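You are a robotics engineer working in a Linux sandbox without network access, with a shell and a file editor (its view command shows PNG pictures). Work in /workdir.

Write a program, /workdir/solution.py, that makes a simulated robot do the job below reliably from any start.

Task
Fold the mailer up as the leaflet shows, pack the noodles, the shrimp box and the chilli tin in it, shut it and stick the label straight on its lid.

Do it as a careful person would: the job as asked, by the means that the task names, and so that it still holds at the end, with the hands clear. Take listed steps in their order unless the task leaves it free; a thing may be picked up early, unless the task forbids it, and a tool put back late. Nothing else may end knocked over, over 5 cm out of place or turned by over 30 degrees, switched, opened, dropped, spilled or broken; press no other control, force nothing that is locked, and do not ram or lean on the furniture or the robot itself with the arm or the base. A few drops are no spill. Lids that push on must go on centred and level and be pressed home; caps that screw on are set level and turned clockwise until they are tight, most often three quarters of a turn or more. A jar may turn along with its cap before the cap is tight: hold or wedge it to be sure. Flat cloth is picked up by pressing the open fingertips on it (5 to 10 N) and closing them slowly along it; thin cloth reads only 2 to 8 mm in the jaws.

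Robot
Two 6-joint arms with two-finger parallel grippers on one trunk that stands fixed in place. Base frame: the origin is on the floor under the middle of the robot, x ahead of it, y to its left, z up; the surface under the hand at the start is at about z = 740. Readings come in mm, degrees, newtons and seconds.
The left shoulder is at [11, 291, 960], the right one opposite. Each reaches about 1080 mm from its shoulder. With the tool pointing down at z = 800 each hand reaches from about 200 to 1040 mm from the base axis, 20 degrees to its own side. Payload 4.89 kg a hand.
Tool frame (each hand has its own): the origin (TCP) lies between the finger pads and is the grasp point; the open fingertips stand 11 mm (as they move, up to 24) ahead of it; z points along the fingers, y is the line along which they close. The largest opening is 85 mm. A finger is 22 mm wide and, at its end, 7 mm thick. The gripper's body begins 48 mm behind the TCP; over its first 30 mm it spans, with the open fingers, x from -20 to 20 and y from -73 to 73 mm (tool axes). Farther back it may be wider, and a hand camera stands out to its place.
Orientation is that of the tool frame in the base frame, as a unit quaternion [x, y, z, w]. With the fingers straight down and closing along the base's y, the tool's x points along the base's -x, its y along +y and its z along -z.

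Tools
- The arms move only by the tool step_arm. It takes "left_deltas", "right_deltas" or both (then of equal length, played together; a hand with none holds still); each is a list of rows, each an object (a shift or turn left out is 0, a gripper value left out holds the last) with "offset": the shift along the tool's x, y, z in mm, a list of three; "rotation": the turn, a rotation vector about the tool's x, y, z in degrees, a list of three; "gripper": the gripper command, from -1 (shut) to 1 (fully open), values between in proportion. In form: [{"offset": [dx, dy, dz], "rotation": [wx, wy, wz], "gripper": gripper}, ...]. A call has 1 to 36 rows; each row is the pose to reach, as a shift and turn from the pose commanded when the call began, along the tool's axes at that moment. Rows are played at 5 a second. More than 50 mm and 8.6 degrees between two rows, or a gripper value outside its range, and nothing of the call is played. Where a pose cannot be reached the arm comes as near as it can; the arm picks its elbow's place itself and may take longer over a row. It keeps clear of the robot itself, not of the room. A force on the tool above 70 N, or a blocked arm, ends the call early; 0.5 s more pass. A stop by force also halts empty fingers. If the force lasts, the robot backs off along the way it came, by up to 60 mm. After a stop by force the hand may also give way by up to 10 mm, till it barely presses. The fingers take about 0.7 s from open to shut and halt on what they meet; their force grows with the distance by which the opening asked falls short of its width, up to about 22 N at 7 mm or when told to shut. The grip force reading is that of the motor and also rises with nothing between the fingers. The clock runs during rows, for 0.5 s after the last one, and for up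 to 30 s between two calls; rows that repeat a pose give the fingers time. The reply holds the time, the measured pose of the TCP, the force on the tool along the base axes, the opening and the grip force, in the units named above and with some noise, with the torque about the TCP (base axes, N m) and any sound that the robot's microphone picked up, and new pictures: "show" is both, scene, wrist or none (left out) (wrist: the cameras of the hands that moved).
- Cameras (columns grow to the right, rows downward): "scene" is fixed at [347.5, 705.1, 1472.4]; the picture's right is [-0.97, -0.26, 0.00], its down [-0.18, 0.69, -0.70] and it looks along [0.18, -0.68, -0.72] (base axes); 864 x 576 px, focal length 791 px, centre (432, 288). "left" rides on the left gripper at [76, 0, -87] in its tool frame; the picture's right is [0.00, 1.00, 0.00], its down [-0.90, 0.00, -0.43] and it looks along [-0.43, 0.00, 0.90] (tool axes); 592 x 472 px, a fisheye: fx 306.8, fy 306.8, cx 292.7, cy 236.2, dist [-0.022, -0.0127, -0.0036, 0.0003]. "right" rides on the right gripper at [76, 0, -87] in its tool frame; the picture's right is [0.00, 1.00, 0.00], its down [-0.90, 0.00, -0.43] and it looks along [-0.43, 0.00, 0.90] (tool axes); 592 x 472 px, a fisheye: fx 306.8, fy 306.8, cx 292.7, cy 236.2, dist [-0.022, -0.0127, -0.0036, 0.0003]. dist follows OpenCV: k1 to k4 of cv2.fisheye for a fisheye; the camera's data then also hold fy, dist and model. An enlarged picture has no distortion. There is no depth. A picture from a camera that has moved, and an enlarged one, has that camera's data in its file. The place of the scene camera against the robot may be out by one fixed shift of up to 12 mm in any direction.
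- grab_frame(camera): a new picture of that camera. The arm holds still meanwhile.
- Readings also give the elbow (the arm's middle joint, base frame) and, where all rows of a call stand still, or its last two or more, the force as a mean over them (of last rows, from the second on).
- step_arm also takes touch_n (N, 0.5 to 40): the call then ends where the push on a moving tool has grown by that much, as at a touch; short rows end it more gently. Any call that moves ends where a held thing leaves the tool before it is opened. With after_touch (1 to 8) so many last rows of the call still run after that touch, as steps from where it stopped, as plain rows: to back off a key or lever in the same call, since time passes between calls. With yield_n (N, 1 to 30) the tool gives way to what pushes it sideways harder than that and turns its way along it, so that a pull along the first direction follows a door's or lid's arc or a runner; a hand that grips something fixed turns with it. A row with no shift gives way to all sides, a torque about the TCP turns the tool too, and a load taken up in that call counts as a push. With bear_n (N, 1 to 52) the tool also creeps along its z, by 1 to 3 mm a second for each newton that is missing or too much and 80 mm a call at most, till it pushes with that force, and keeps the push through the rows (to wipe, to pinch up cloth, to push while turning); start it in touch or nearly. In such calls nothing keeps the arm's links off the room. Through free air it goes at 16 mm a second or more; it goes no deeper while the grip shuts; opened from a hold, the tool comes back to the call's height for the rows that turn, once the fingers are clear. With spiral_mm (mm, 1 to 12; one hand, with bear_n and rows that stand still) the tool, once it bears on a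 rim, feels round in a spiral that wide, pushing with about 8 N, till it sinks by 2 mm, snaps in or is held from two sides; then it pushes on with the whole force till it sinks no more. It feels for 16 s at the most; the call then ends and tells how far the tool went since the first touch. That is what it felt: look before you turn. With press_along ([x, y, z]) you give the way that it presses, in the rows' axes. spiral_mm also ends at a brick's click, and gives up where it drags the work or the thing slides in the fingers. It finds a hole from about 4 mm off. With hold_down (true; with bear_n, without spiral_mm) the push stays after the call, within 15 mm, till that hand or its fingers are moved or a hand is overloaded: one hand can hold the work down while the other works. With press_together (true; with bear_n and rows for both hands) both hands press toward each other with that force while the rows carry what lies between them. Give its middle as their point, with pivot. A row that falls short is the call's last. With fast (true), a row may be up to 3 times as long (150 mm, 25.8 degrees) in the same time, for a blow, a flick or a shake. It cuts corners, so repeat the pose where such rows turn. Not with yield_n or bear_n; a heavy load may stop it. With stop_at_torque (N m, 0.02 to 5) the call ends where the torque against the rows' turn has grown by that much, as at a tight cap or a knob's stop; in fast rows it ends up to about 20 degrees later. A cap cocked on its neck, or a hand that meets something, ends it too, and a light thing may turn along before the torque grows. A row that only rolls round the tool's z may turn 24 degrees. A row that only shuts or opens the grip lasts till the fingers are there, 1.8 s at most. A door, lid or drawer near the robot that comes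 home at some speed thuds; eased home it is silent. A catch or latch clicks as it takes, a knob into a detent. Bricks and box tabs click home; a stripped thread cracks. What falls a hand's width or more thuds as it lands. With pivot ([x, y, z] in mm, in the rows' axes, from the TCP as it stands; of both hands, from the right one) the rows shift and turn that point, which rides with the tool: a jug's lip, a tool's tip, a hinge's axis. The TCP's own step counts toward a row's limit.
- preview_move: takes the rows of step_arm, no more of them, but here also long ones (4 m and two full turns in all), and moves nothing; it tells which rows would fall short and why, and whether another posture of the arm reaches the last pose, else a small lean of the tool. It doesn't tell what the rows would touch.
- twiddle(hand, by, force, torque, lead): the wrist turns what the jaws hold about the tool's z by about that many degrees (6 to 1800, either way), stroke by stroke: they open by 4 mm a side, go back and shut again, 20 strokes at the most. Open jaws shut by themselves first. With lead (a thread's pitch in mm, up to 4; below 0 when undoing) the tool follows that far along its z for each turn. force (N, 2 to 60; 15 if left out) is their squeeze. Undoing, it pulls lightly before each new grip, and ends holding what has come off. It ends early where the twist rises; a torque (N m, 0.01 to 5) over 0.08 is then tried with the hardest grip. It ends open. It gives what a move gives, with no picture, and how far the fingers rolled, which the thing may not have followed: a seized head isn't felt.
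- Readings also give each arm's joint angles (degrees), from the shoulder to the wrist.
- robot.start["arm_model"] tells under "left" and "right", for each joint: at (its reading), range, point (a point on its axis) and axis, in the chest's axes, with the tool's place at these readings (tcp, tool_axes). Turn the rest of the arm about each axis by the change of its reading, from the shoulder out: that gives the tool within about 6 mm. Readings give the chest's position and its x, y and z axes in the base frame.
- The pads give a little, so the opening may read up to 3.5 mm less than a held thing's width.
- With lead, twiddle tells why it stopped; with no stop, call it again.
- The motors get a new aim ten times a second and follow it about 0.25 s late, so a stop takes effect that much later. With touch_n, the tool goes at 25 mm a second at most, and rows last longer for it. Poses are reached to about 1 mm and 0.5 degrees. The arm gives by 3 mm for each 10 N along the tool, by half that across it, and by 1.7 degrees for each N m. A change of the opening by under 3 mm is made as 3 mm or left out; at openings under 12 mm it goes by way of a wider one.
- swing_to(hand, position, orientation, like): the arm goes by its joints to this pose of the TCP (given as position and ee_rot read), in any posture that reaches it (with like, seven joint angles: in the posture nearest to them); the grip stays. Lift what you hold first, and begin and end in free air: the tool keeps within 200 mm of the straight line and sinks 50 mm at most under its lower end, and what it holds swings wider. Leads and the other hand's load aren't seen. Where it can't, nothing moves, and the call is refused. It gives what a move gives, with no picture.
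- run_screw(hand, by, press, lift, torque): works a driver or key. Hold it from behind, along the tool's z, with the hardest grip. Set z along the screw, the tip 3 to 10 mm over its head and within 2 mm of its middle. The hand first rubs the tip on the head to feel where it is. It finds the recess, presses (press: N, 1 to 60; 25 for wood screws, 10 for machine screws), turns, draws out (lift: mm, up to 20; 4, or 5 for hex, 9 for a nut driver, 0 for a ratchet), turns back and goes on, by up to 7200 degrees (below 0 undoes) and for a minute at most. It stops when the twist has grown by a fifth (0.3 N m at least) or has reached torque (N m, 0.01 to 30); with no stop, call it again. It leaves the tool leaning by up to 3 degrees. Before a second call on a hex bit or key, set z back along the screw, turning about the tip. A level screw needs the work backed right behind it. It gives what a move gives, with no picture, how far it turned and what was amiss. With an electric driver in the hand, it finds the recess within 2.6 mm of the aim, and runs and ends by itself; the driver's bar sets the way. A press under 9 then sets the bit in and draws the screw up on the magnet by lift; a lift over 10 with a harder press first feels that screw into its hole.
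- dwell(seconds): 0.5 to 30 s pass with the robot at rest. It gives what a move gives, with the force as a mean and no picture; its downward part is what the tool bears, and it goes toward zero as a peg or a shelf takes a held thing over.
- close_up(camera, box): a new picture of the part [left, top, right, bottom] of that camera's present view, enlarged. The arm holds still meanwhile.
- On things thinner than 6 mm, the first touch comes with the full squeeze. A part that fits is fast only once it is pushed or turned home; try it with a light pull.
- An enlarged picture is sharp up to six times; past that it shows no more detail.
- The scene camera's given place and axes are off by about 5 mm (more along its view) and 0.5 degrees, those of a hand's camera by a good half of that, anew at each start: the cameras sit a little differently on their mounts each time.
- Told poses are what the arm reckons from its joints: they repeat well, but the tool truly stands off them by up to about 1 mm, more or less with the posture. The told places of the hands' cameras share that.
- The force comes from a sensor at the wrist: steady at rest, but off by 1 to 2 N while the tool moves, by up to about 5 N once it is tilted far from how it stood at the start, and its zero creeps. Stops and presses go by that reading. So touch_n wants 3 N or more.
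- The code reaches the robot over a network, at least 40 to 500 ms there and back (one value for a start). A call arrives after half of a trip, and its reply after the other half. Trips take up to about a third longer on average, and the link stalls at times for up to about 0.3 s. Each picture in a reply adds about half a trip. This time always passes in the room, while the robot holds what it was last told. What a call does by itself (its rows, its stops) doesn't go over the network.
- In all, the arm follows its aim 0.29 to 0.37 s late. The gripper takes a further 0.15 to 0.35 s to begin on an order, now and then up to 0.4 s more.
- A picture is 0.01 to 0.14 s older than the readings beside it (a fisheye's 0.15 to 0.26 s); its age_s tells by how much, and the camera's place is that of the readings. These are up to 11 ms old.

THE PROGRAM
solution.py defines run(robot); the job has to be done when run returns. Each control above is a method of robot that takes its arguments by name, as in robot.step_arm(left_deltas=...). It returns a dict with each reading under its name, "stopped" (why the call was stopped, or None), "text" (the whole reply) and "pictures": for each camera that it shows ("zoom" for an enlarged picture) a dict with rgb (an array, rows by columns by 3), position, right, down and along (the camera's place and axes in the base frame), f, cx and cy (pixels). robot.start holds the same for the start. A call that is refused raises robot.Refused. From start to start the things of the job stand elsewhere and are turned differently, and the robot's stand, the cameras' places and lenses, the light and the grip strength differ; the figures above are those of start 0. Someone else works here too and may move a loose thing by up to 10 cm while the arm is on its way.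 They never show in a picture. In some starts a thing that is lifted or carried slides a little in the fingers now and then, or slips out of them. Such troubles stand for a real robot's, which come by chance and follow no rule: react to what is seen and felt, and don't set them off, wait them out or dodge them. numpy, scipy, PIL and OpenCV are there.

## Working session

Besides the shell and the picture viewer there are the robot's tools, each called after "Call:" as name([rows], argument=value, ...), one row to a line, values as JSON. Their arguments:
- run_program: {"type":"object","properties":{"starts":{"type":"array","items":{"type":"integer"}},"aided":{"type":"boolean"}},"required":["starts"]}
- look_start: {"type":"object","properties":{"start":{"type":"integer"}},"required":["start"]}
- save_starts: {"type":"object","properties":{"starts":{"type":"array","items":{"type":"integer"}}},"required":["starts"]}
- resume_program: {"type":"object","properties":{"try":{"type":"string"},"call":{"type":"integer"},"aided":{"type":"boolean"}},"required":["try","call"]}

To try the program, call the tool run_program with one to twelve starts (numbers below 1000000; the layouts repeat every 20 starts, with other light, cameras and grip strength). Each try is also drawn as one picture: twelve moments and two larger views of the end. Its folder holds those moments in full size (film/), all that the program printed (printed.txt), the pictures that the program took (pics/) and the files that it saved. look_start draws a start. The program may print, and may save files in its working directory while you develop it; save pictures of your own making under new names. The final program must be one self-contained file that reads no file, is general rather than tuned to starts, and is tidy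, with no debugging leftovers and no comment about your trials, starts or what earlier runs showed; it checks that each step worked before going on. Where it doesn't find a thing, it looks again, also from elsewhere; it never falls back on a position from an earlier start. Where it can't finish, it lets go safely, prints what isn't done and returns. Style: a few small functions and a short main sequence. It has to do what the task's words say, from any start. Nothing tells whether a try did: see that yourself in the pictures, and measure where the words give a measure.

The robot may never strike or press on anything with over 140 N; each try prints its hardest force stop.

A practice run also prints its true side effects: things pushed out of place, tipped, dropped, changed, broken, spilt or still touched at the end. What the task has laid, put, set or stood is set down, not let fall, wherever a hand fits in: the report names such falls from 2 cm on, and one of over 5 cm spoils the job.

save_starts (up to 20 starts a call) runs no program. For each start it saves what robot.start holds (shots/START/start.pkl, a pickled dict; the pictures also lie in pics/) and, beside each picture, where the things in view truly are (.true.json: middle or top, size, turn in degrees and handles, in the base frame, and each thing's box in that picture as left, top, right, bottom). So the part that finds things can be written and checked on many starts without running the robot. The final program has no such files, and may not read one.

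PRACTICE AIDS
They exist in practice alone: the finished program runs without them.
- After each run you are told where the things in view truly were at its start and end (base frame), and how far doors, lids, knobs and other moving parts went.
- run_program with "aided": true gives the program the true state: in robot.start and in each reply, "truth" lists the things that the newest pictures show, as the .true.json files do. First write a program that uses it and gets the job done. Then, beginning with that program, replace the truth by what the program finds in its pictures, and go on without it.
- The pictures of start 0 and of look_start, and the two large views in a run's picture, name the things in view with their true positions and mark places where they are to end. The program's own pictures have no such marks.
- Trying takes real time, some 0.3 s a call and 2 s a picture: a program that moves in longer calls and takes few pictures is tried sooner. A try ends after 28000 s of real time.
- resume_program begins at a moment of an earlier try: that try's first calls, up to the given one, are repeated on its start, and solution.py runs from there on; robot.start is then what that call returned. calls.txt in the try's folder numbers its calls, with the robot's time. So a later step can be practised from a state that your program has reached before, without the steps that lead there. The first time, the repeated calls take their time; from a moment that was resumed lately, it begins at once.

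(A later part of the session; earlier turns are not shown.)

```bash
cd /workdir && wc -l src/*.py && cat src/a_geometry.py src/b_mailer.py src/d_arms.py
```

```text
  108 src/a_geometry.py
   74 src/b_mailer.py
  266 src/c_sight.py
  157 src/d_arms.py
   73 src/e_look.py
  256 src/f_tray.py
   59 src/g_pack.py
   95 src/h_lid.py
   76 src/i_label.py
   64 src/j_main.py
   98 src/z_dev.py
 1326 total
"""Fold a mailer, pack three goods in it, shut it and label it.

Lengths are in mm and angles in degrees. The mailer's own frame lies on the table under the
middle of its base, with u toward the lid, v to the left and h up.
"""
import re
from contextlib import suppress
from functools import partial
from itertools import product

import cv2
import numpy as np
from scipy.optimize import least_squares
from scipy.spatial.transform import Rotation

X, Y, Z = np.eye(3)
LEFT, RIGHT = 1, -1
NAME = {LEFT: 'left', RIGHT: 'right'}
TABLE = 740.0


class Failed(Exception):
    """A step did not work."""


# ---------------------------------------------------------------- geometry

def unit(v):
    v = np.asarray(v, float)
    return v / np.linalg.norm(v)


def spin(vector):
    """The rotation matrix of a rotation vector in degrees."""
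    return cv2.Rodrigues(np.radians(np.asarray(vector, float)))[0]


def spin_of(R):
    return Rotation.from_matrix(R).as_rotvec(degrees=True)


def pose(p=(0, 0, 0), R=np.eye(3)):
    T = np.eye(4)
    T[:3, :3], T[:3, 3] = R, p
    return T


def level(x, y, z, yaw):
    return pose((x, y, z), spin(yaw * Z))


def yaw_of(T):
    return np.degrees(np.arctan2(T[1, 0], T[0, 0]))


def inverse(T):
    return pose(-T[:3, 3] @ T[:3, :3], T[:3, :3].T)


def apply(T, points):
    return np.asarray(points, float) @ T[:3, :3].T + T[:3, 3]


def shift(T, d):
    return pose(T[:3, 3] + d, T[:3, :3])


def back(T, d):
    """A hand's pose drawn back along its fingers."""
    return shift(T, -d * T[:3, 2])


def about(point, vector):
    R = spin(vector)
    return pose(point - R @ point, R)


def blend(A, B, s):
    turn = spin(s * spin_of(A[:3, :3].T @ B[:3, :3]))
    return pose(A[:3, 3] + s * (B[:3, 3] - A[:3, 3]), A[:3, :3] @ turn)


def gap(A, B):
    """Distance and angle between two poses."""
    return np.linalg.norm(A[:3, 3] - B[:3, 3]), np.linalg.norm(spin_of(A[:3, :3].T @ B[:3, :3]))


def pointing(fingers, camera):
    """A hand's orientation from the way of its fingers and the side that its camera is on."""
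    z = unit(fingers)
    x = unit(camera - z * (camera @ z))
    return np.column_stack([x, np.cross(z, x), z])


def tilted(du, dv, camera):
    """A hand that points down, its wrist leaning by these angles toward u and v."""
    return pointing([-np.tan(np.radians(du)), -np.tan(np.radians(dv)), -1], camera)


def finger_reach(opening):
    return np.interp(opening, [20, 40, 60, 85], [24, 23, 19, 11])


def tips_at(point, R, opening=0):
    """The pose of a hand whose fingertips are centred on a point."""
    return pose(np.asarray(point, float) - finger_reach(opening) * R[:, 2], R)


# ---------------------------------------------------------------- the mailer

def mirrored(points):
    return points + [(u, -v) for u, v in reversed(points)]


def cut_blank():
    """Each panel's parent, a point of its crease, the way out from there, and its outline."""
    panels = {
        'base': (None, (0, 0), (1, 0), mirrored([(-61.3, 98.2), (61.3, 98.2)])),
        'front wall': ('base', (-61.3, 0), (-1, 0),
                       mirrored([(-61.3, 95), (-134.5, 95), (-134.5, 11), (-127, 8), (-124, 3)])),
        'back wall': ('base', (61.3, 0), (1, 0), mirrored([(61.3, 95), (134.5, 95)])),
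        'lid': ('back wall', (134.5, 0), (1, 0), mirrored([(134.5, 87), (254.5, 87)])),
        'flap': ('lid', (254.5, 0), (1, 0),
                 mirrored([(254.5, 83), (300, 83), (312, 79), (319, 70), (321.5, 60)])),
    }
    ear = [(65, 95), (64.5, 150), (67.5, 152.7), (116.8, 152.7), (130.3, 128), (132.8, 95)]
    wing = [(139, 87), (140.5, 100), (147, 115), (158, 127), (173, 140), (189, 151.4), (225.6, 151.4), (248.8, 87)]
    for s, side in NAME.items():
        for name, parent, v, outline in (
                ('front ear', 'front wall', 95, [(-u, v) for u, v in ear]),
                ('back ear', 'back wall', 95, ear),
                ('wing', 'lid', 87, wing),
                ('outer wall', 'base', 98.2, [(-63, 98.2), (-63, 171.3), (63, 171.3), (63, 98.2)]),
                ('wall top', f'{side} outer wall', 171.3,
                 [(-59.5, 171.3), (-59.5, 178.3), (59.5, 178.3), (59.5, 171.3)]),
                ('inner wall', f'{side} wall top', 178.3,
                 [(-59, 178.3), (-55.5, 250), (55.5, 250), (59, 178.3)])):
            panels[f'{side} {name}'] = (parent, (0, s * v), (0, s), [(u, s * v) for u, v in outline])
    return panels


PANELS = cut_blank()


class Mailer(dict):
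    """The mailer's place and the angles of its folds. Its aims are those of the folds under way."""
    aims = {}


def placed(name, folds):
    """Carries a panel from the flat blank, with z = 0 in mid card, to the mailer's frame."""
    parent, crease, out, _ = PANELS[name]
    if parent is None:
        return pose(1.5 * Z)
    axis = np.array([out[1], -out[0], 0])
    return placed(parent, folds) @ about(np.array([*crease, 0]), folds.get(name, 0) * axis)


def frame_of(state):
    return level(state['x'], state['y'], TABLE, state['yaw'])


def tipped(angle):
    """Tips the mailer back about the crease of its back wall."""
    return about(61.3 * X, angle * Y)


def rim_of(outline, pitch=5):
    """Points along an outline and, for each, the way out of it."""
    corners = np.array(outline, float)
    sense = np.sign(cv2.contourArea(np.float32(corners), oriented=True))
    points, outward = [], []
    for a, b in zip(corners, np.roll(corners, -1, 0)):
        n = max(1, round(np.linalg.norm(b - a) / pitch))
        points += [[*(a + (b - a) * (i + 0.5) / n), 0] for i in range(n)]
        outward += [sense * np.cross(unit([*(b - a), 0]), Z)] * n
    return np.array(points), np.array(outward)


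RIMS = {name: rim_of(panel[3]) for name, panel in PANELS.items()}


# ---------------------------------------------------------------- moving

DOWN = tilted(0, 0, -X)
CLEAR = TABLE + 325


def lean_and_heading(side, T):
    """A hand's lean, as a rotation vector, and its heading within the range of its wrist."""
    lean = np.cross(-Z, T[:3, 2])
    lean *= np.degrees(np.arctan2(np.linalg.norm(lean), -T[2, 2])) / (np.linalg.norm(lean) + 1e-9)
    dx, dy, _ = back(T, 242)[:3, 3] - [60, 420 * side, 0]
    arm = np.degrees(np.arctan2(dy, dx) + side * np.arcsin(min(1, 130 / np.hypot(dx, dy))))
    heading = yaw_of(spin(-lean) @ T[:3, :3] @ DOWN)
    return np.array([*lean, arm + (heading - arm + 180) % 360 - 180])


def flights(starts, goals):
    """Straight ways, in equally many steps, on which no wrist winds past its stop."""
    ends = {s: [np.r_[T[:3, 3], lean_and_heading(s, T)] for T in (starts[s], goals[s])] for s in goals}
    n = 1 + int(max(max(np.linalg.norm((b - a)[:3]) / 44, np.linalg.norm((b - a)[3:]) / 7.5)
                    for a, b in ends.values()))
    return {s: [pose(w[:3], spin(w[3:6]) @ spin(w[6] * Z) @ DOWN) for w in np.linspace(a, b, n + 1)[1:]]
            for s, (a, b) in ends.items()}


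def subdivided(starts, paths, step):
    """Equally long paths, cut into steps that the arms accept."""
    rows = {s: [] for s in paths}
    for ahead in zip(*paths.values()):
        legs = {s: (rows[s][-1] if rows[s] else starts[s], T) for s, T in zip(paths, ahead)}
        n = 1 + int(0.999 * max(np.max(np.divide(gap(A, B), (step, 8))) for A, B in legs.values()))
        for s, (A, B) in legs.items():
            rows[s] += [blend(A, B, (i + 1) / n) for i in range(n)]
    return rows


def deltas(start, poses, grip=None):
    jaws = {} if grip is None else {'gripper': float(grip / 42.5 - 1)}
    return [{'offset': D[:3, 3].tolist(), 'rotation': spin_of(D[:3, :3]).tolist(), **jaws}
            for D in inverse(start) @ np.array(poses)]


def raised(T, z):
    return shift(T, max(0, z - T[2, 3]) * Z)


class Arms:
    """The robot, moved by poses in the base frame."""

    def __init__(self, robot):
        self.robot, self.read = robot, dict(robot.start)
        self.goal = {side: self.at(side) for side in NAME}
        self.unsure, self.lifted, self.clicks = set(), set(), 0
        self.loads, self.mounts, self.seen = {}, {}, {}

    def call(self, control, **arguments):
        reply = getattr(self.robot, control)(**arguments)
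        self.read.update(reply)
        self.clicks += ''.join(re.findall('heard:.*', reply['text'])).count('click')
        return reply

    def get(self, side, reading):
        return np.array(self.read[f'{NAME[side]}_{reading}'])

    def at(self, side):
        return pose(self.get(side, 'position'), Rotation.from_quat(self.get(side, 'ee_rot')).as_matrix())

    def look(self, side):
        picture = self.call('grab_frame', camera=NAME[side])['pictures'][NAME[side]]
        opening = self.get(side, 'grip_width')
        finger = np.array([(x, opening / 2 + y, finger_reach(opening) + z) for x in (-13, 13)
                           for y, z in ((-2, 2), (11, 2), (-2, -60), (36, -60))])
        return View(side, picture, self.mounts, [apply(self.at(side), finger * (1, way, 1)) for way in (-1, 1)])

    def reaches(self, side, poses):
        rows = {f'{NAME[side]}_deltas': deltas(self.goal[side], poses)}
        return 'every row is in reach' in self.robot.preview_move(**rows)['text']

    def reckon(self, side):
        """Works out what a hand is told to hold, from where it is and how far it gives."""
        T, force = self.at(side), self.get(side, 'contact_force')
        if np.linalg.norm(force) < 3:
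            self.unsure.discard(side)
        else:
            T = shift(T, -0.15 * (force + T[:3, 2] * (T[:3, 2] @ force)))
        self.goal[side] = T

    def move(self, paths, step=45, grip=None, rest=0, **options):
        """Takes the hands through lists of poses. Returns whether a touch ended it."""
        paths = {s: [*path, *[path[-1]] * rest] for s, path in paths.items()}
        while all(paths.values()):
            rows = subdivided(self.goal, paths, step)
            reply = self.call('step_arm', **options, **{
                f'{NAME[s]}_deltas': deltas(self.goal[s], rows[s][:36], grip) for s in rows})
            stop, short = reply['stopped'] or '', 'out of reach' in reply['text']
            for side in rows:
                self.goal[side] = rows[side][:36][-1]
                if stop or short or 'bear_n' in options:
                    self.unsure.add(side)
                if side in self.unsure:
                    self.reckon(side)
            if 'as was asked' in stop:
                return True
            for side in self.loads:
                if 'left the tool' in stop and f'{NAME[side]} hand' in stop:
                    raise Failed(f'the {self.loads.pop(side)} slipped from the fingers')
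            if short or stop and 'left the tool' not in stop:
                raise Failed('a place is out of reach' if short else 'a hand met something')
            row = re.search(r'row (\d+)', stop)
            paths = {s: rows[s][max(1, int(row[1]) - 1) if row else 36:] for s in rows}
        return False

    def go(self, side, *poses, **options):
        return self.move({side: poses}, **options)

    def fly(self, goals, **options):
        return self.move(flights(self.goal, goals), **options)

    def travel(self, goals, z=CLEAR, **options):
        """Goes up, over everything that is lower than z, and down again."""
        up = {s: raised(self.goal[s], z) for s in goals}
        across = flights(up, {s: raised(T, z) for s, T in goals.items()})
        self.move({s: [up[s], *across[s], T] for s, T in goals.items()}, **options)

    def grip(self, side, opening, rest=2):
        self.go(side, self.goal[side], grip=opening, rest=rest)
        return self.get(side, 'grip_width')

    def rise(self, side, height):
        self.go(side, shift(self.goal[side], height * Z))

    def press(self, paths, newtons, **options):
        """Bears down with a force while the hands follow their paths."""
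        down = self.goal[min(paths)][:3, :3].T @ -Z
        self.move(paths, bear_n=newtons, press_along=down.tolist(), **options)

    def bear(self, side, newtons, rest=8, **options):
        self.press({side: [self.goal[side]]}, newtons, rest=rest, **options)

    def hold_down(self, side, T, newtons):
        """Lowers a hand onto what it meets at about this pose, and keeps that pressed down."""
        self.go(side, shift(T, 18 * Z))
        if not self.go(side, shift(T, -4 * Z), touch_n=4, step=3):
            raise Failed('there is nothing under the fingers')
        self.bear(side, newtons, hold_down=True)

    def pinch(self, side, T):
        """Slides the open fingers over a card and shuts them on it."""
        self.go(side, T, step=25)
        if not 1.5 < self.grip(side, 0, 3) < 5:
            raise Failed('the card is not between the fingers')
        self.loads[side] = 'card'

    def let_go(self, side, opening=30):
        self.loads.pop(side, None)
        self.grip(side, opening)
        self.go(side, back(self.goal[side], 70))
```

```bash
cd /workdir && cat src/f_tray.py src/g_pack.py
```

```text
# ---------------------------------------------------------------- folding the tray

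def behind(name, folds, spot, R, edge=None, clear=0):
    """The pose of a shut hand, turned as R, whose tips lie behind a spot of a panel.

    Where the fingers point away from the panel, they reach round the given point of its edge."""
    P = placed(name, folds)
    normal, fingers, point = P[:3, 2], R[:, 2], apply(P, [*spot, -1.5])
    if edge is not None and fingers @ normal < 0:
        corner = apply(P, [*edge, -1.5])
        along = unit(np.cross(normal, point - corner))
        inward = unit(fingers - (fingers @ along) * along)
        point, normal = corner + np.linalg.norm(point - corner) * inward, np.cross(inward, along)
    x, y, z = np.abs(normal @ R)
    return tips_at(point - (max(11 * x + 6.5 * y, 7 * x + 12.5 * y - 7 * z) + clear) * normal, R)


def hold_mailer(arms, box, side, spot, R, opening, newtons):
    """Holds the mailer down at a spot, while the other hand watches where it really is."""
    tips = tips_at(spot, R, opening)
    arms.travel({side: frame_of(box) @ shift(tips, 70 * Z)}, grip=opening)
    arms.hold_down(side, inspect(arms, box, [-side]) @ tips, newtons)


def slide_blank(arms, box, x, y):
    """Drags the flat blank, under both hands, to a place where it lies square."""
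    tips = {side: tips_at((0, side * 135, 3), tilted(0, side * 10, side * Y)) for side in NAME}
    arms.travel({side: frame_of(box) @ shift(T, 130 * Z) for side, T in tips.items()}, grip=0)
    B, goal = inspect(arms, box, NAME), level(x, y, TABLE, 0)
    for side, T in tips.items():
        arms.hold_down(side, B @ T, 10)
    for _ in range(6):
        way = [blend(B, goal, share) @ inverse(B) for share in np.linspace(0, 1, 5)]
        arms.press({side: [T @ arms.goal[side] for T in way] for side in NAME}, 10, step=8)
        B = inspect(arms, box, NAME)
        if abs(box['x'] - x) < 4 and abs(box['y'] - y) < 8 and abs(box['yaw']) < 2.5:
            return stand_by(arms, box, LEFT, RIGHT)
    raise Failed('the blank does not slide to its place')


def fold_front(arms, box, edge, y):
    """Lets the front wall jut over the table's edge, and folds it from below, well past upright."""
    flat = box.get('front wall', 0) < 30
    if flat:
        slide_blank(arms, box, edge + 110, y)
    hold_mailer(arms, box, LEFT, (22, 30, 8), tilted(28, 0, X), 85, 35)
    if flat and not 100 < box['x'] - edge < 117:
        raise Failed('the blank has left the edge')

    def pushed(angle):
        return frame_of(box) @ behind('front wall', {'front wall': angle}, (-118, -30), tilted(-18, 0, X),
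                                      (-134.5, -30))

    start = 0 if flat else box['front wall'] - 15
    arms.travel({RIGHT: shift(pushed(start), (-8, 0, 30))}, grip=0)
    if arms.go(RIGHT, shift(pushed(start), (-8, 0, -3)), step=4, touch_n=8):
        raise Failed('the fingers do not get under the front wall')
    box.aims = {'front wall': 83, 'left front ear': -28, 'right front ear': -28}
    arms.go(RIGHT, *map(pushed, np.linspace(start, 130, 23)))
    for _ in range(3):
        jammed = arms.go(RIGHT, *map(pushed, range(135, 164, 4)), step=2, touch_n=24, rest=3)
        arms.go(RIGHT, pushed(130))
        if not jammed:
            break
    arms.go(RIGHT, *map(pushed, range(120, 59, -10)))
    stand_by(arms, box, LEFT, RIGHT)
    inspect(arms, box, NAME)
    if box['front wall'] < 70:
        raise Failed('the front wall does not stay up')


def front_grip(side, angle, tilt=30):
    """A hand that pinches the front wall from above, on its own side, and leans with it by 15 degrees at most."""
    P = placed('front wall', {'front wall': max(angle, 75)})
    R = pointing(spin(-side * tilt * P[:3, 2]) @ P[:3, 0], side * Y)
    return tips_at(apply(P, [-107, side * 45, 0]) - max(0, 75 - angle) * X, R)


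def kink_back(arms, box, x):
    """Lifts the base against the back wall, so that the lid will stand off the table, and sets it down at x."""
    hold_mailer(arms, box, LEFT, (100, 30, 5), tilted(18, 18, X + Y), 0, 20)
    grip, crease = front_grip(RIGHT, box['front wall'], 0), -61.3 * X

    def lifted(angle):
        return frame_of(box) @ shift(grip, apply(tipped(angle), crease) - crease)

    arms.travel({RIGHT: back(lifted(0), 70)}, grip=36)
    arms.pinch(RIGHT, lifted(0))
    box.aims = {'tip': 14, 'back wall': 14, 'front wall': 76}
    arms.go(RIGHT, *map(lifted, np.linspace(5, 44, 9)), rest=4)
    arms.go(RIGHT, *map(lifted, (38, 34, 30, 26)))
    arms.rise(LEFT, 120)
    arms.go(RIGHT, *map(lifted, range(25, -1, -5)))
    box['x'] = x
    arms.go(RIGHT, lifted(0), step=15, rest=2)
    arms.let_go(RIGHT)
    stand_by(arms, box, LEFT, RIGHT)
    inspect(arms, box, NAME)


def fold_back(arms, box, x):
    """Raises the lid from its side, then presses the back wall well past upright."""
    if box.get('back wall', 0) < 8:
        kink_back(arms, box, x)
    hold_mailer(arms, box, RIGHT, (0, -215, 3), tilted(0, -8, -Y), 85, 25)
    box['tip'], box.aims = 0, {'back wall': box['back wall']}
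    B = inspect(arms, box, [LEFT])
    if box['back wall'] < 8:
        raise Failed('the lid still lies flat')

    def pushed(angle, u=117, v=-10, du=26, dv=26):
        return B @ behind('flap', {'back wall': angle}, (u, v), tilted(du, dv, -Y), (u, 83))

    stages = [(angle, 285, np.interp(angle, [10, 22, 65, 100], [65, 35, 35, 65]), 0, 55)
              for angle in np.linspace(box['back wall'] - 4, 100, 19)]
    for goal in ((125, 285, 50, 26, 26), (132, 117, -10, 26, 26)):
        stages += list(np.linspace(stages[-1], goal, 8)[1:])
    arms.travel({LEFT: shift(pushed(*stages[0]), 50 * B[:3, 1] + 10 * Z)}, grip=0)
    arms.go(LEFT, pushed(*stages[0]), step=20)
    box.aims = {'back wall': 88, 'front wall': 80, 'left back ear': -19, 'right back ear': -19}
    arms.go(LEFT, *(pushed(*stage) for stage in stages))
    arms.go(LEFT, *map(pushed, range(134, 165, 3)))
    arms.call('dwell', seconds=4)
    arms.go(LEFT, *(pushed(t, du=np.interp(t, [110, 150], [52, 26]), dv=np.interp(t, [110, 150], [33, 26]))
                    for t in range(150, 79, -5)))
    arms.go(LEFT, B @ tips_at((135, 40, 100), tilted(20, 26, -Y)), B @ tips_at((110, 230, 160), tilted(0, 10, -Y)))
    stand_by(arms, box, LEFT, RIGHT)
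    inspect(arms, box, NAME)
    if box['back wall'] < 78:
        raise Failed('the back wall does not stay up')


def lead_mailer(arms, box, side, x, y):
    """Takes the mailer by its front wall, holds that upright, and slides it to a place."""
    B = frame_of(box)
    arms.travel({side: back(B @ front_grip(side, box['front wall']), 70)}, grip=36)
    arms.pinch(side, inspect(arms, box, [-side]) @ front_grip(side, box['front wall']))
    arms.go(side, level(x, y, TABLE - 1, 0) @ front_grip(side, 88), step=20)
    box.update({'x': x, 'y': y, 'yaw': 0, 'front wall': 88})


def fold_ear(arms, box, side, end):
    """Pushes an ear round until it all but lies on its wall; it springs back to a right angle."""
    name, B = f"{NAME[side]} {'back' if end > 0 else 'front'} ear", frame_of(box)

    def pushed(angle, clear=0):
        if end > 0:
            du, dv = np.interp(angle, [0, 20, 70], [12, 8, -20]), np.interp(angle, [55, 100, 130], [52, 20, 8])
        else:
            du, dv = np.interp(angle, [0, 90, 160], [-14, 0, 12]), np.interp(angle, [90, 130], [15, 5])
        folds = {**box, name: angle, 'back wall': box['back wall'] - np.interp(angle, [90, 160], [2, 8])}
        return B @ behind(name, folds, (end * 87, side * 137), tilted(du, side * dv, -X), clear=clear)

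    start = pushed(box[name] - 4, 8)
    arms.travel({side: shift(back(start, 90), 30 * Z)}, z=TABLE + 120, grip=0)
    arms.go(side, back(start, 60), start, step=30)
    box.aims = {name: 88}
    arms.go(side, *map(pushed, np.linspace(box[name] - 4, 168, 21)), rest=2)
    arms.go(side, *(pushed(angle, (168 - angle) / 10) for angle in range(153, 104, -15)))
    arms.rise(side, 90)
    box.update(box.aims)


def side_folds(side, outer, inner=0):
    """The folds of a side, of which the inner wall is rolled over by this angle."""
    return {f'{NAME[side]} {panel}': angle
            for panel, angle in (('outer wall', outer), ('wall top', inner / 2), ('inner wall', inner / 2))}


def is_locked(box, side):
    return box.get(f'{NAME[side]} inner wall') == 90


def under_side(side, angle, tip=0, clear=0):
    """A shut hand under a side that is raised by an angle, while the mailer is tipped back."""
    R = tipped(-tip)[:3, :3] @ tilted(0, side * np.interp(angle, [60, 90], [42, 30]), -X)
    u, v = np.interp(angle, [15, 80], [-36, -10]), np.interp(angle, [0, 60], [220, 226])
    return tipped(tip) @ behind(f'{NAME[side]} inner wall', side_folds(side, angle), (u, side * v), R,
                                (u, side * 251), clear)


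def raise_side(arms, B, side):
    """The holding hand tips the mailer, so that the other gets under a side and can raise it."""
    grip, start = inverse(B) @ arms.goal[-side], B @ under_side(side, 0, 30, 5)
    arms.fly({side: shift(back(start, 45), 60 * Z)})
    arms.go(-side, *(B @ tipped(tip) @ grip for tip in range(5, 31, 5)))
    arms.go(side, back(start, 45), start, step=25)
    shares = np.linspace(0, 1, 9)[1:]
    arms.move({-side: [B @ tipped(30 - 30 * s) @ grip for s in shares],
               side: [B @ under_side(side, 21 * s, 30 - 30 * s) for s in shares]})
    arms.go(side, *(B @ under_side(side, angle) for angle in np.linspace(21, 80, 10)))


def nudge_lid(arms, B, side):
    """Pushes the lid upright by its wing, so that the back ear lies level beside the raised side."""
    def pushed(angle, v=138):
        return B @ behind(f'{NAME[side]} wing', {'back wall': angle}, (205, side * v), tilted(10, side * 50, -X))

    below = B @ under_side(side, 28, 0, 12)
    arms.go(side, *(B @ under_side(side, angle) for angle in (90, 75, 60, 45)), below, back(below, 75),
            pushed(58, 250), pushed(58), *map(pushed, (66, 71, 77, 82, 88, 93, 85, 77)), pushed(77, 250),
            back(below, 75), below, *(B @ under_side(side, angle) for angle in np.linspace(35, 80, 7)))


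def roll_side(arms, B, side):
    """Rolls the inner wall over the ears with the open hand, and presses its tabs into their slots."""
    def rolled(angle):
        R = tilted(np.interp(angle, [30, 135], [0, -30]), side * np.interp(angle, [0, 60], [20, 0]), -X)
        P = placed(f'{NAME[side]} inner wall', side_folds(side, 90, angle))
        point = apply(P, [np.interp(angle, [30, 135], [-5, 5]), side * 230, -1.5])
        corners = np.array([[x, -side * y, 11] for x in (-11, 11) for y in (42.5, 49.5)]) @ R.T
        return B @ pose(point - corners[np.argmax(corners @ P[:3, 2])] * [0, 1, 1] - 11 * R[0, 2] * X, R)

    def astride(v, h):
        return B @ tips_at((22, side * v, h), tilted(-30, 0, -X))

    clicks = arms.clicks
    arms.go(side, rolled(45), step=15)
    arms.grip(side, 85, 1)
    arms.go(side, *map(rolled, range(60, 136, 15)), astride(94.7, 28))
    arms.go(-side, shift(B @ about(-61.3 * X, 4 * Y) @ inverse(B) @ arms.goal[-side], -Z))
    for newtons in (45, 52, 52, 52):
        arms.go(side, astride(94.7, 20))
        arms.grip(side, 26, 1)
        arms.go(side, *(astride(v, h) for v, h in ((99, 24), (102, 28), (105, 32), (105, 35))), step=3, rest=1)
        arms.go(side, astride(95, 35), grip=0, rest=3)
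        arms.grip(side, 24, 1)
        arms.go(side, astride(95, 23), rest=1)
        arms.grip(side, 0, 3)
        arms.bear(side, newtons, 10)
        arms.bear(side, newtons, 14, grip=13)
        arms.go(side, shift(arms.at(side), Z), grip=40, rest=2)
        if arms.clicks > clicks:
            return arms.rise(side, 80)
    raise Failed(f'the {NAME[side]} tabs do not click in')


def fold_side(arms, box, side, x, y):
    """Turns in the ears of one side and locks its double wall over them."""
    if is_locked(box, side):
        return
    lead_mailer(arms, box, -side, x, y)
    stand_by(arms, box, side)
    B = inspect(arms, box, [side])
    for end in (1, -1):
        fold_ear(arms, box, side, end)
    box.aims = side_folds(side, 45)
    raise_side(arms, B, side)
    if not is_locked(box, -side):
        nudge_lid(arms, B, side)
    roll_side(arms, B, side)
    box.update(side_folds(side, 90, 180))
    box.aims = {'back wall': 89, 'front wall': 90}
    arms.let_go(-side)
    stand_by(arms, box, LEFT, RIGHT)
    inspect(arms, box, NAME)
# ---------------------------------------------------------------- packing

def place_tray(arms, box, x, y):
    lead_mailer(arms, box, RIGHT, x, y)
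    arms.let_go(RIGHT)
    stand_by(arms, box, LEFT, RIGHT)
    inspect(arms, box, NAME)


def steady(arms, box, side):
    """Holds the tray down by the top of a side wall, unless that hand does so already."""
    R = tilted(0, side * 25, side * Y)
    if gap(arms.at(side), frame_of(box) @ tips_at((-18, side * 103, 72), R, 60))[0] > 12:
        stand_by(arms, box, -side)
        hold_mailer(arms, box, side, (-18, side * 103, 72), R, 60, 35)
        inspect(arms, box, [-side])


def pick(arms, name):
    """Takes one of the goods with the right hand, after a last look from the side that has no glare."""
    depth, _, height = GOODS[name][0]
    thing = look_closely(arms, name, lambda x, y: pose((x, min(y + 170, -100), CLEAR), DOWN), 72)
    on_board = thing @ tips_at((0, 0, 0), tilted(0, 0, -Y), 72)
    arms.travel({RIGHT: shift(on_board, 30 * Z)})
    arms.go(RIGHT, shift(on_board, (TABLE - BOARD - 3) * Z), step=4, touch_n=5)
    floor = arms.at(RIGHT)[2, 3] - on_board[2, 3]
    if floor > 5:
        raise Failed(f'a finger came down on something beside the {name}')
    grip = shift(on_board, (floor + height - 10 + finger_reach(depth) - finger_reach(72)) * Z)
    arms.go(RIGHT, grip)
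    if abs(arms.grip(RIGHT, depth - 8, 3) - depth) > 4:
        raise Failed(f'the {name} is not between the fingers')
    arms.loads[RIGHT] = name
    arms.lifted.add(name)
    return grip


def pack(arms, box, name, floor):
    """Lays one of the goods in the middle of the tray, on what lies there up to this height."""
    depth, _, height = GOODS[name][0]
    steady(arms, box, LEFT)

    def held(u, v, h):
        return frame_of(box) @ tips_at((u, v, h + height - 10), tilted(-2, 0, -Y), depth)

    if name in arms.lifted and spot_good(name, arms.look(RIGHT), TABLE + floor, box):
        return
    grip = pick(arms, name)
    way = [shift(grip, 25 * Z), held(-35, -200, 38), held(-35, -200, 92), held(-35, 0, 92), held(1, 0, 88)]
    arms.go(RIGHT, *way, step=35)
    arms.go(RIGHT, held(1, 0, max(floor - 2, 18)), step=5, touch_n=6)
    if arms.goal[RIGHT][2, 3] - held(1, 0, floor)[2, 3] > 19:
        arms.go(RIGHT, *way[::-1], step=35)
        raise Failed(f'the {name} does not go into the tray')
    arms.loads.clear()
    if abs(arms.get(RIGHT, 'grip_width') - depth) > 4:
        raise Failed(f'the fingers have lost their hold on the {name}')
    arms.grip(RIGHT, depth + 4)
    arms.go(RIGHT, held(1, 0, 88), held(-35, -60, 130))
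```

```bash
cd /workdir && cat src/e_look.py src/h_lid.py src/i_label.py src/j_main.py
```

```text
# ---------------------------------------------------------------- looking around

def watch_pose(box, side):
    return pose((box['x'], box['y'] + side * 170, TABLE + 370), tilted(0, side * 10, side * Y))


def stand_by(arms, box, *sides):
    arms.travel({side: watch_pose(box, side) for side in sides})


def inspect(arms, box, sides):
    """Looks at the mailer, and notes its place and how far the folds under way have come."""
    views = [arms.look(side) for side in sides]
    spread = {name: 3 for name in ('back wall', 'front wall') if name in box} | dict.fromkeys(box.aims, 10)
    guesses = [box | {name: aim + lack * (box.get(name, 0) - aim) for name, aim in box.aims.items()}
               for lack in ((0, 1, 0.5) if box.aims else (0,))]
    box.update(fit_mailer(views, guesses, spread))
    box.aims = {}
    return frame_of(box)


def side_of(name):
    return LEFT if name == 'label' else RIGHT


def spot(name, view):
    return spot_label(view) if name == 'label' else spot_good(name, view)


def find(arms, name, views=()):
    """Finds a thing in pictures at hand, or else by looking over its side of the table."""
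    side = side_of(name)
    places = [pose((x, side * y, CLEAR), DOWN) for x, y in ((380, 380), (520, 230), (640, 400), (380, 150))]
    for view in [*(v for v in views if v.side == side), *places]:
        if not isinstance(view, View):
            arms.travel({side: view})
            view = arms.look(side)
        thing = spot(name, view)
        if thing:
            arms.seen[name] = thing
            return thing
    raise Failed(f'the {name} is not found')


def look_closely(arms, name, viewpoint, opening):
    """Goes to a viewpoint beside a thing, follows the thing if it has been moved, and returns its frame."""
    for _ in range(3):
        before = thing_frame(arms.seen[name])
        arms.travel({side_of(name): viewpoint(*before[:2, 3])}, grip=opening)
        now = thing_frame(find(arms, name, [arms.look(side_of(name))]))
        if gap(before, now)[0] < 20:
            break
    return now


def survey(arms, box):
    """Finds the flat blank, and on it how the cameras sit on their mounts.

    Returns where the table begins, and the range of y that is free between the goods and the feeder."""
    play = {(side, i): spread for side in NAME for i, spread in enumerate((3, 3, 4, 0.3, 0.3, 0.3))}
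    arms.mounts.clear()
    arms.travel({side: pose((480, side * 170, TABLE + 370), DOWN) for side in NAME})
    far = [arms.look(side) for side in NAME]
    blank = fit_mailer(far, [{'x': 500, 'y': 0, 'yaw': 0}], play)
    stand_by(arms, blank, LEFT, RIGHT)
    near = [arms.look(side) for side in NAME]
    blank = fit_mailer(far + near, [blank], play)
    arms.mounts.update({key: blank.pop(key) for key in play})
    box.update(blank)
    feeder = apply(thing_frame(find(arms, 'label', far)), [(-14, -59, 0), (97, -59, 0)])
    goods = max(find(arms, name, far)['y'] for name in GOODS)
    stand_by(arms, box, LEFT, RIGHT)
    return table_edge(near, box['x'] - 50), goods + 82, feeder[:, 1].min()
# ---------------------------------------------------------------- shutting

def fold_wing(arms, box, side):
    """Sweeps a wing forward with one finger, then pinches it flat on the lid; it springs back square."""
    name, R = f'{NAME[side]} wing', tilted(0, side * 60, side * Y)
    steady(arms, box, -side)
    B = frame_of(box)

    def swept(angle, clear=0):
        P = placed(name, {'back wall': 90, 'lid': np.interp(angle, [0, 20, 50, 90], [0, 7, 7, 2]), name: angle})
        u, v = np.interp(angle, [40, 90], [182.5, 189.5]), np.interp(angle, [40, 90], [137, 129])
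        finger = np.interp(angle, [0, 45, 90], [42.5, 39, 36.5]) * X + 11 * R[:, 0]
        return B @ tips_at(apply(P, [u, side * v, -1.5 - clear]) + finger, R, 60)

    def at(u, v):
        return B @ tips_at((u, side * v, 128), R, 60)

    arms.travel({side: back(swept(0, 8), 70)}, grip=60)
    arms.go(side, swept(0, 8))
    box.aims = {name: 94}
    arms.go(side, *map(swept, range(10, 91, 10)), at(50, 80), at(55, 68), at(58.5, 58), step=15)
    arms.grip(side, 0, 4)
    arms.grip(side, 70, 1)
    arms.go(side, at(50, 75), at(45, 110), shift(at(45, 170), 40 * Z), step=30)
    stand_by(arms, box, LEFT, RIGHT)
    inspect(arms, box, NAME)
    if box[name] < 80:
        raise Failed(f'the {name} does not stay folded')


def lid_folds(slope, flap=0):
    return {'back wall': 90, 'lid': 90 - slope, 'flap': flap}


def crease_flap(arms, box):
    """Pinches the flap and bends it forward, so that it leans out over the tray."""
    steady(arms, box, RIGHT)

    def bent(slope, flap):
        P = placed('flap', lid_folds(slope, flap))
        R = pointing(-spin(15 * P[:3, 2]) @ P[:3, 0], Y)
        return frame_of(box) @ tips_at(apply(P, [292.5, 10, 0]), R)

    start = 90 - box.get('lid', 0), box.get('flap', 0)
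    arms.travel({LEFT: back(bent(*start), 50)}, grip=50)
    arms.pinch(LEFT, bent(*start))
    box.aims = {'lid': 0, 'flap': 39}
    arms.go(LEFT, *(bent(90 + min(flap / 3, 20), flap) for flap in np.linspace(start[1], 82, 13)), rest=2)
    arms.go(LEFT, bent(100, 65), bent(92, 55))
    arms.let_go(LEFT, 40)
    stand_by(arms, box, LEFT)
    inspect(arms, box, [LEFT])
    if box['flap'] < 25:
        raise Failed('the flap does not stay bent')


CUP = 52


def finger_on(name, folds, u, lean, end):
    """The left hand, open by CUP, with its front (-1) or rear (1) fingertip on the outside of a panel."""
    P, R = placed(name, folds), tilted(-lean, 4, Y)
    way = end * np.sign(R[0, 1])
    corners = np.array([[x * a, way * (CUP / 2 + y), z] for x, y, z in ((11, 0, 0), (11, 6.5, 0), (7, 12.5, -6))
                        for a in (-1, 1)]) @ R.T
    lowest = corners[np.argmax(corners @ P[:3, 2])]
    return tips_at(apply(P, [u, 25, -1.5]) - lowest * [1, 0, 1], R, CUP)


def shut_lid(arms, box):
    """Cups the flap and the lid in the open hand, tucks the flap behind the front wall, and presses."""
    steady(arms, box, RIGHT)
    B = frame_of(box)

    def cupped(slope, flap):
        lean = np.degrees(np.arcsin((43 * np.sin(np.radians(flap)) + 2) / CUP)) - slope
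        return B @ finger_on('flap', lid_folds(slope, flap), 297.5, max(lean, 0), -1)

    slopes = 85, 76, 68, 60, 53, 47, 41, 26
    flaps = 52, 66, 80, 93, 104, 112, 116, 116
    first = min(85, 90 - box['lid'] - 4)
    arms.travel({LEFT: shift(cupped(first, box['flap']), (15, 0, 25))}, grip=CUP)
    box.aims = {'lid': 55, 'flap': 50}
    arms.go(LEFT, *(cupped(s, np.interp(s, slopes[::-1], flaps[::-1])) for s in np.linspace(first, 26, 24)), step=8)
    arms.go(LEFT, *(B @ finger_on('lid', lid_folds(slope), 134.5 + u, 25, 1)
                    for slope, u in ((24, 80), (20, 92), (12, 100), (2, 104))), step=8)
    arms.bear(LEFT, 12)
    arms.rise(LEFT, 90)
    arms.travel({side: B @ pose((0, side * 200, 200), tilted(0, side * 20, side * Y)) for side in NAME},
                z=TABLE + 200, grip=85)
    outcomes = [box | {'lid': lid, 'flap': flap} for lid, flap in ((91, 88), (82, 92), (72, 98), (55, 50))]
    box.update(fit_mailer([arms.look(side) for side in NAME], outcomes, {}))
    box.aims = {}
    if box['lid'] < 85:
        raise Failed('the lid does not stay shut')
# ---------------------------------------------------------------- labelling

LABEL_ON_LID = level(-1, -22, 75, 0)


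def label_grip(turn, dip=35):
    """The left hand, turned to come from the left, on the label's near left corner, which it bends up by dip."""
    aside = np.sin(np.radians(turn))
    flat = tips_at((-26.3 - 11 * aside, 30 - 4 * aside, 0), spin(-turn * Z) @ pointing(X, -Y))
    return about(-15.3 * X, dip * Y) @ flat


def take_label(arms):
    """Pinches the label where it juts out from the feeder and peels it off. Returns the hand's turn."""
    L = look_closely(arms, 'label', lambda x, y: pose((x - 20, y + 15, FEEDER + 110), tilted(0, 0, -Y)), 38)

    def way(turn):
        return [L @ shift(label_grip(turn), d) for d in ((-24, 0, 60), (-24, 0, 0), (0, 0, 0))]

    turn = next((t for t in (0, 30, 45, 60) if arms.reaches(LEFT, way(t))), None)
    if turn is None:
        raise Failed('the label is out of reach')
    above, before, grip = way(turn)
    arms.fly({LEFT: above})
    arms.go(LEFT, before, step=20)
    if arms.go(LEFT, grip, step=5, touch_n=6):
        raise Failed('the fingers do not get round the label')
    arms.grip(LEFT, 0, 3)
    arms.loads[LEFT] = 'label'
    arms.go(LEFT, shift(grip, L[:3, :3] @ (1, -2, 14)), step=2)
    arms.go(LEFT, shift(grip, L[:3, :3] @ (1, -2, 90)), step=15)
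    return turn


def lay_label(arms, L, turn):
    """Sets the far edge of the hanging label on the lid, and swings the rest down about that edge."""
    def held(height):
        ahead = 61.3 - np.sqrt(61.3 ** 2 - min(height, 47) ** 2)
        return L @ shift(label_grip(turn, np.interp(height, [1, 36], [55, 35])), (ahead, 0, height))

    for T in (arms.goal[LEFT], held(90)):
        arms.fly({LEFT: shift(T, max(0, 570 - T[0, 3]) * X)})
    arms.go(LEFT, held(90), held(70))
    arms.go(LEFT, *map(held, (54, 47, 42, 36, 30, 23, 15, 5, 1)), step=5, rest=1)
    arms.loads.clear()
    arms.let_go(RIGHT, 60)
    arms.travel({RIGHT: L @ tips_at((5, -25, 50), tilted(0, -35, -Y))}, z=TABLE + 140, grip=0)
    arms.hold_down(RIGHT, L @ tips_at((5, -5, 3), tilted(0, -35, -Y)), 12)
    arms.grip(LEFT, 12, 3)
    arms.go(LEFT, back(held(1), 30), step=3)
    arms.go(LEFT, back(held(1), 70), step=8)


def label_on_lid(arms, box, side):
    """The label, if a hand's camera sees it at about its place on the lid."""
    L = frame_of(box) @ LABEL_ON_LID
    return settle_label(arms.look(side), {'x': L[0, 3], 'y': L[1, 3], 'z': L[2, 3], 'yaw': box['yaw']})


def put_label(arms, box):
    steady(arms, box, RIGHT)
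    if not label_on_lid(arms, box, LEFT):
        lay_label(arms, frame_of(box) @ LABEL_ON_LID, take_label(arms))
    stand_by(arms, box, LEFT)


def smooth_label(arms, box):
    """Presses the label down all over with the shut right hand, and checks that it lies straight."""
    for u, v in product((-31, 0, 31), (-31, 0, 31)):
        tips = frame_of(box) @ LABEL_ON_LID @ tips_at((u, v, 0), tilted(0, -10, -Y))
        arms.go(RIGHT, raised(arms.goal[RIGHT], tips[2, 3] + 20), shift(tips, 20 * Z), shift(tips, 8 * Z), grip=0)
        arms.go(RIGHT, shift(tips, -5 * Z), step=4, touch_n=8)
    stand_by(arms, box, RIGHT)
    label = label_on_lid(arms, box, RIGHT) or label_on_lid(arms, box, LEFT)
    if not label or abs(label['yaw'] - box['yaw']) > 5:
        raise Failed('the label is not seen straight on the lid')
# ---------------------------------------------------------------- the job

TRIES = 4


def retreat(arms):
    """Sets down what a hand carries, lets go and draws both hands clear."""
    for side in NAME:
        with suppress(Failed):
            if arms.loads.pop(side, None) in GOODS:
                arms.go(side, shift(arms.goal[side], -150 * Z), step=5, touch_n=5)
            if arms.goal[side][2, 3] < CLEAR:
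                arms.let_go(side, min(arms.get(side, 'grip_width') + 15, 85))
                arms.go(side, raised(arms.goal[side], CLEAR))


def attempt(arms, box, step, *arguments):
    """Does a step; if it fails, lets go, sees how the mailer stands now and tries again."""
    for tries in range(1, TRIES + 1):
        try:
            if tries > 1 and box:
                stand_by(arms, box, LEFT, RIGHT)
                inspect(arms, box, NAME)
            return step(arms, box, *arguments)
        except Failed as trouble:
            print(f'Trouble: {trouble}.')
            retreat(arms)
            if tries == TRIES:
                raise


def plan(edge, low, high):
    """The steps of the job, given the table's edge and the range of y that is free."""
    middle = (low + high) / 2
    x, y = max(edge + 120, 470), min(low + 290, middle + 25)
    return {
        'fold the front wall': (fold_front, edge, y),
        'fold the back wall': (fold_back, x),
        'fold the right side': (fold_side, RIGHT, x, y),
        'fold the left side': (fold_side, LEFT, x, min(0, high - 375)),
        'place the tray': (place_tray, max(edge + 140, 500), middle),
        'pack the noodles': (pack, 'noodles', 3),
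        'pack the shrimp box': (pack, 'shrimp box', 20),
        'pack the chilli tin': (pack, 'chilli tin', 36),
        'fold the right wing': (fold_wing, RIGHT),
        'fold the left wing': (fold_wing, LEFT),
        'crease the flap': (crease_flap,),
        'shut the lid': (shut_lid,),
        'put the label on': (put_label,),
        'smooth the label': (smooth_label,),
    }


def run(robot):
    arms, box = Arms(robot), Mailer()
    steps = plan(0, 0, 0)
    try:
        steps = plan(*attempt(arms, box, survey))
        for name in list(steps):
            attempt(arms, box, *steps[name])
            del steps[name]
    except (Failed, robot.Refused) as trouble:
        retreat(arms)
        print(f"Stopped, as {trouble}. Not done: {', '.join(steps)}.")
```

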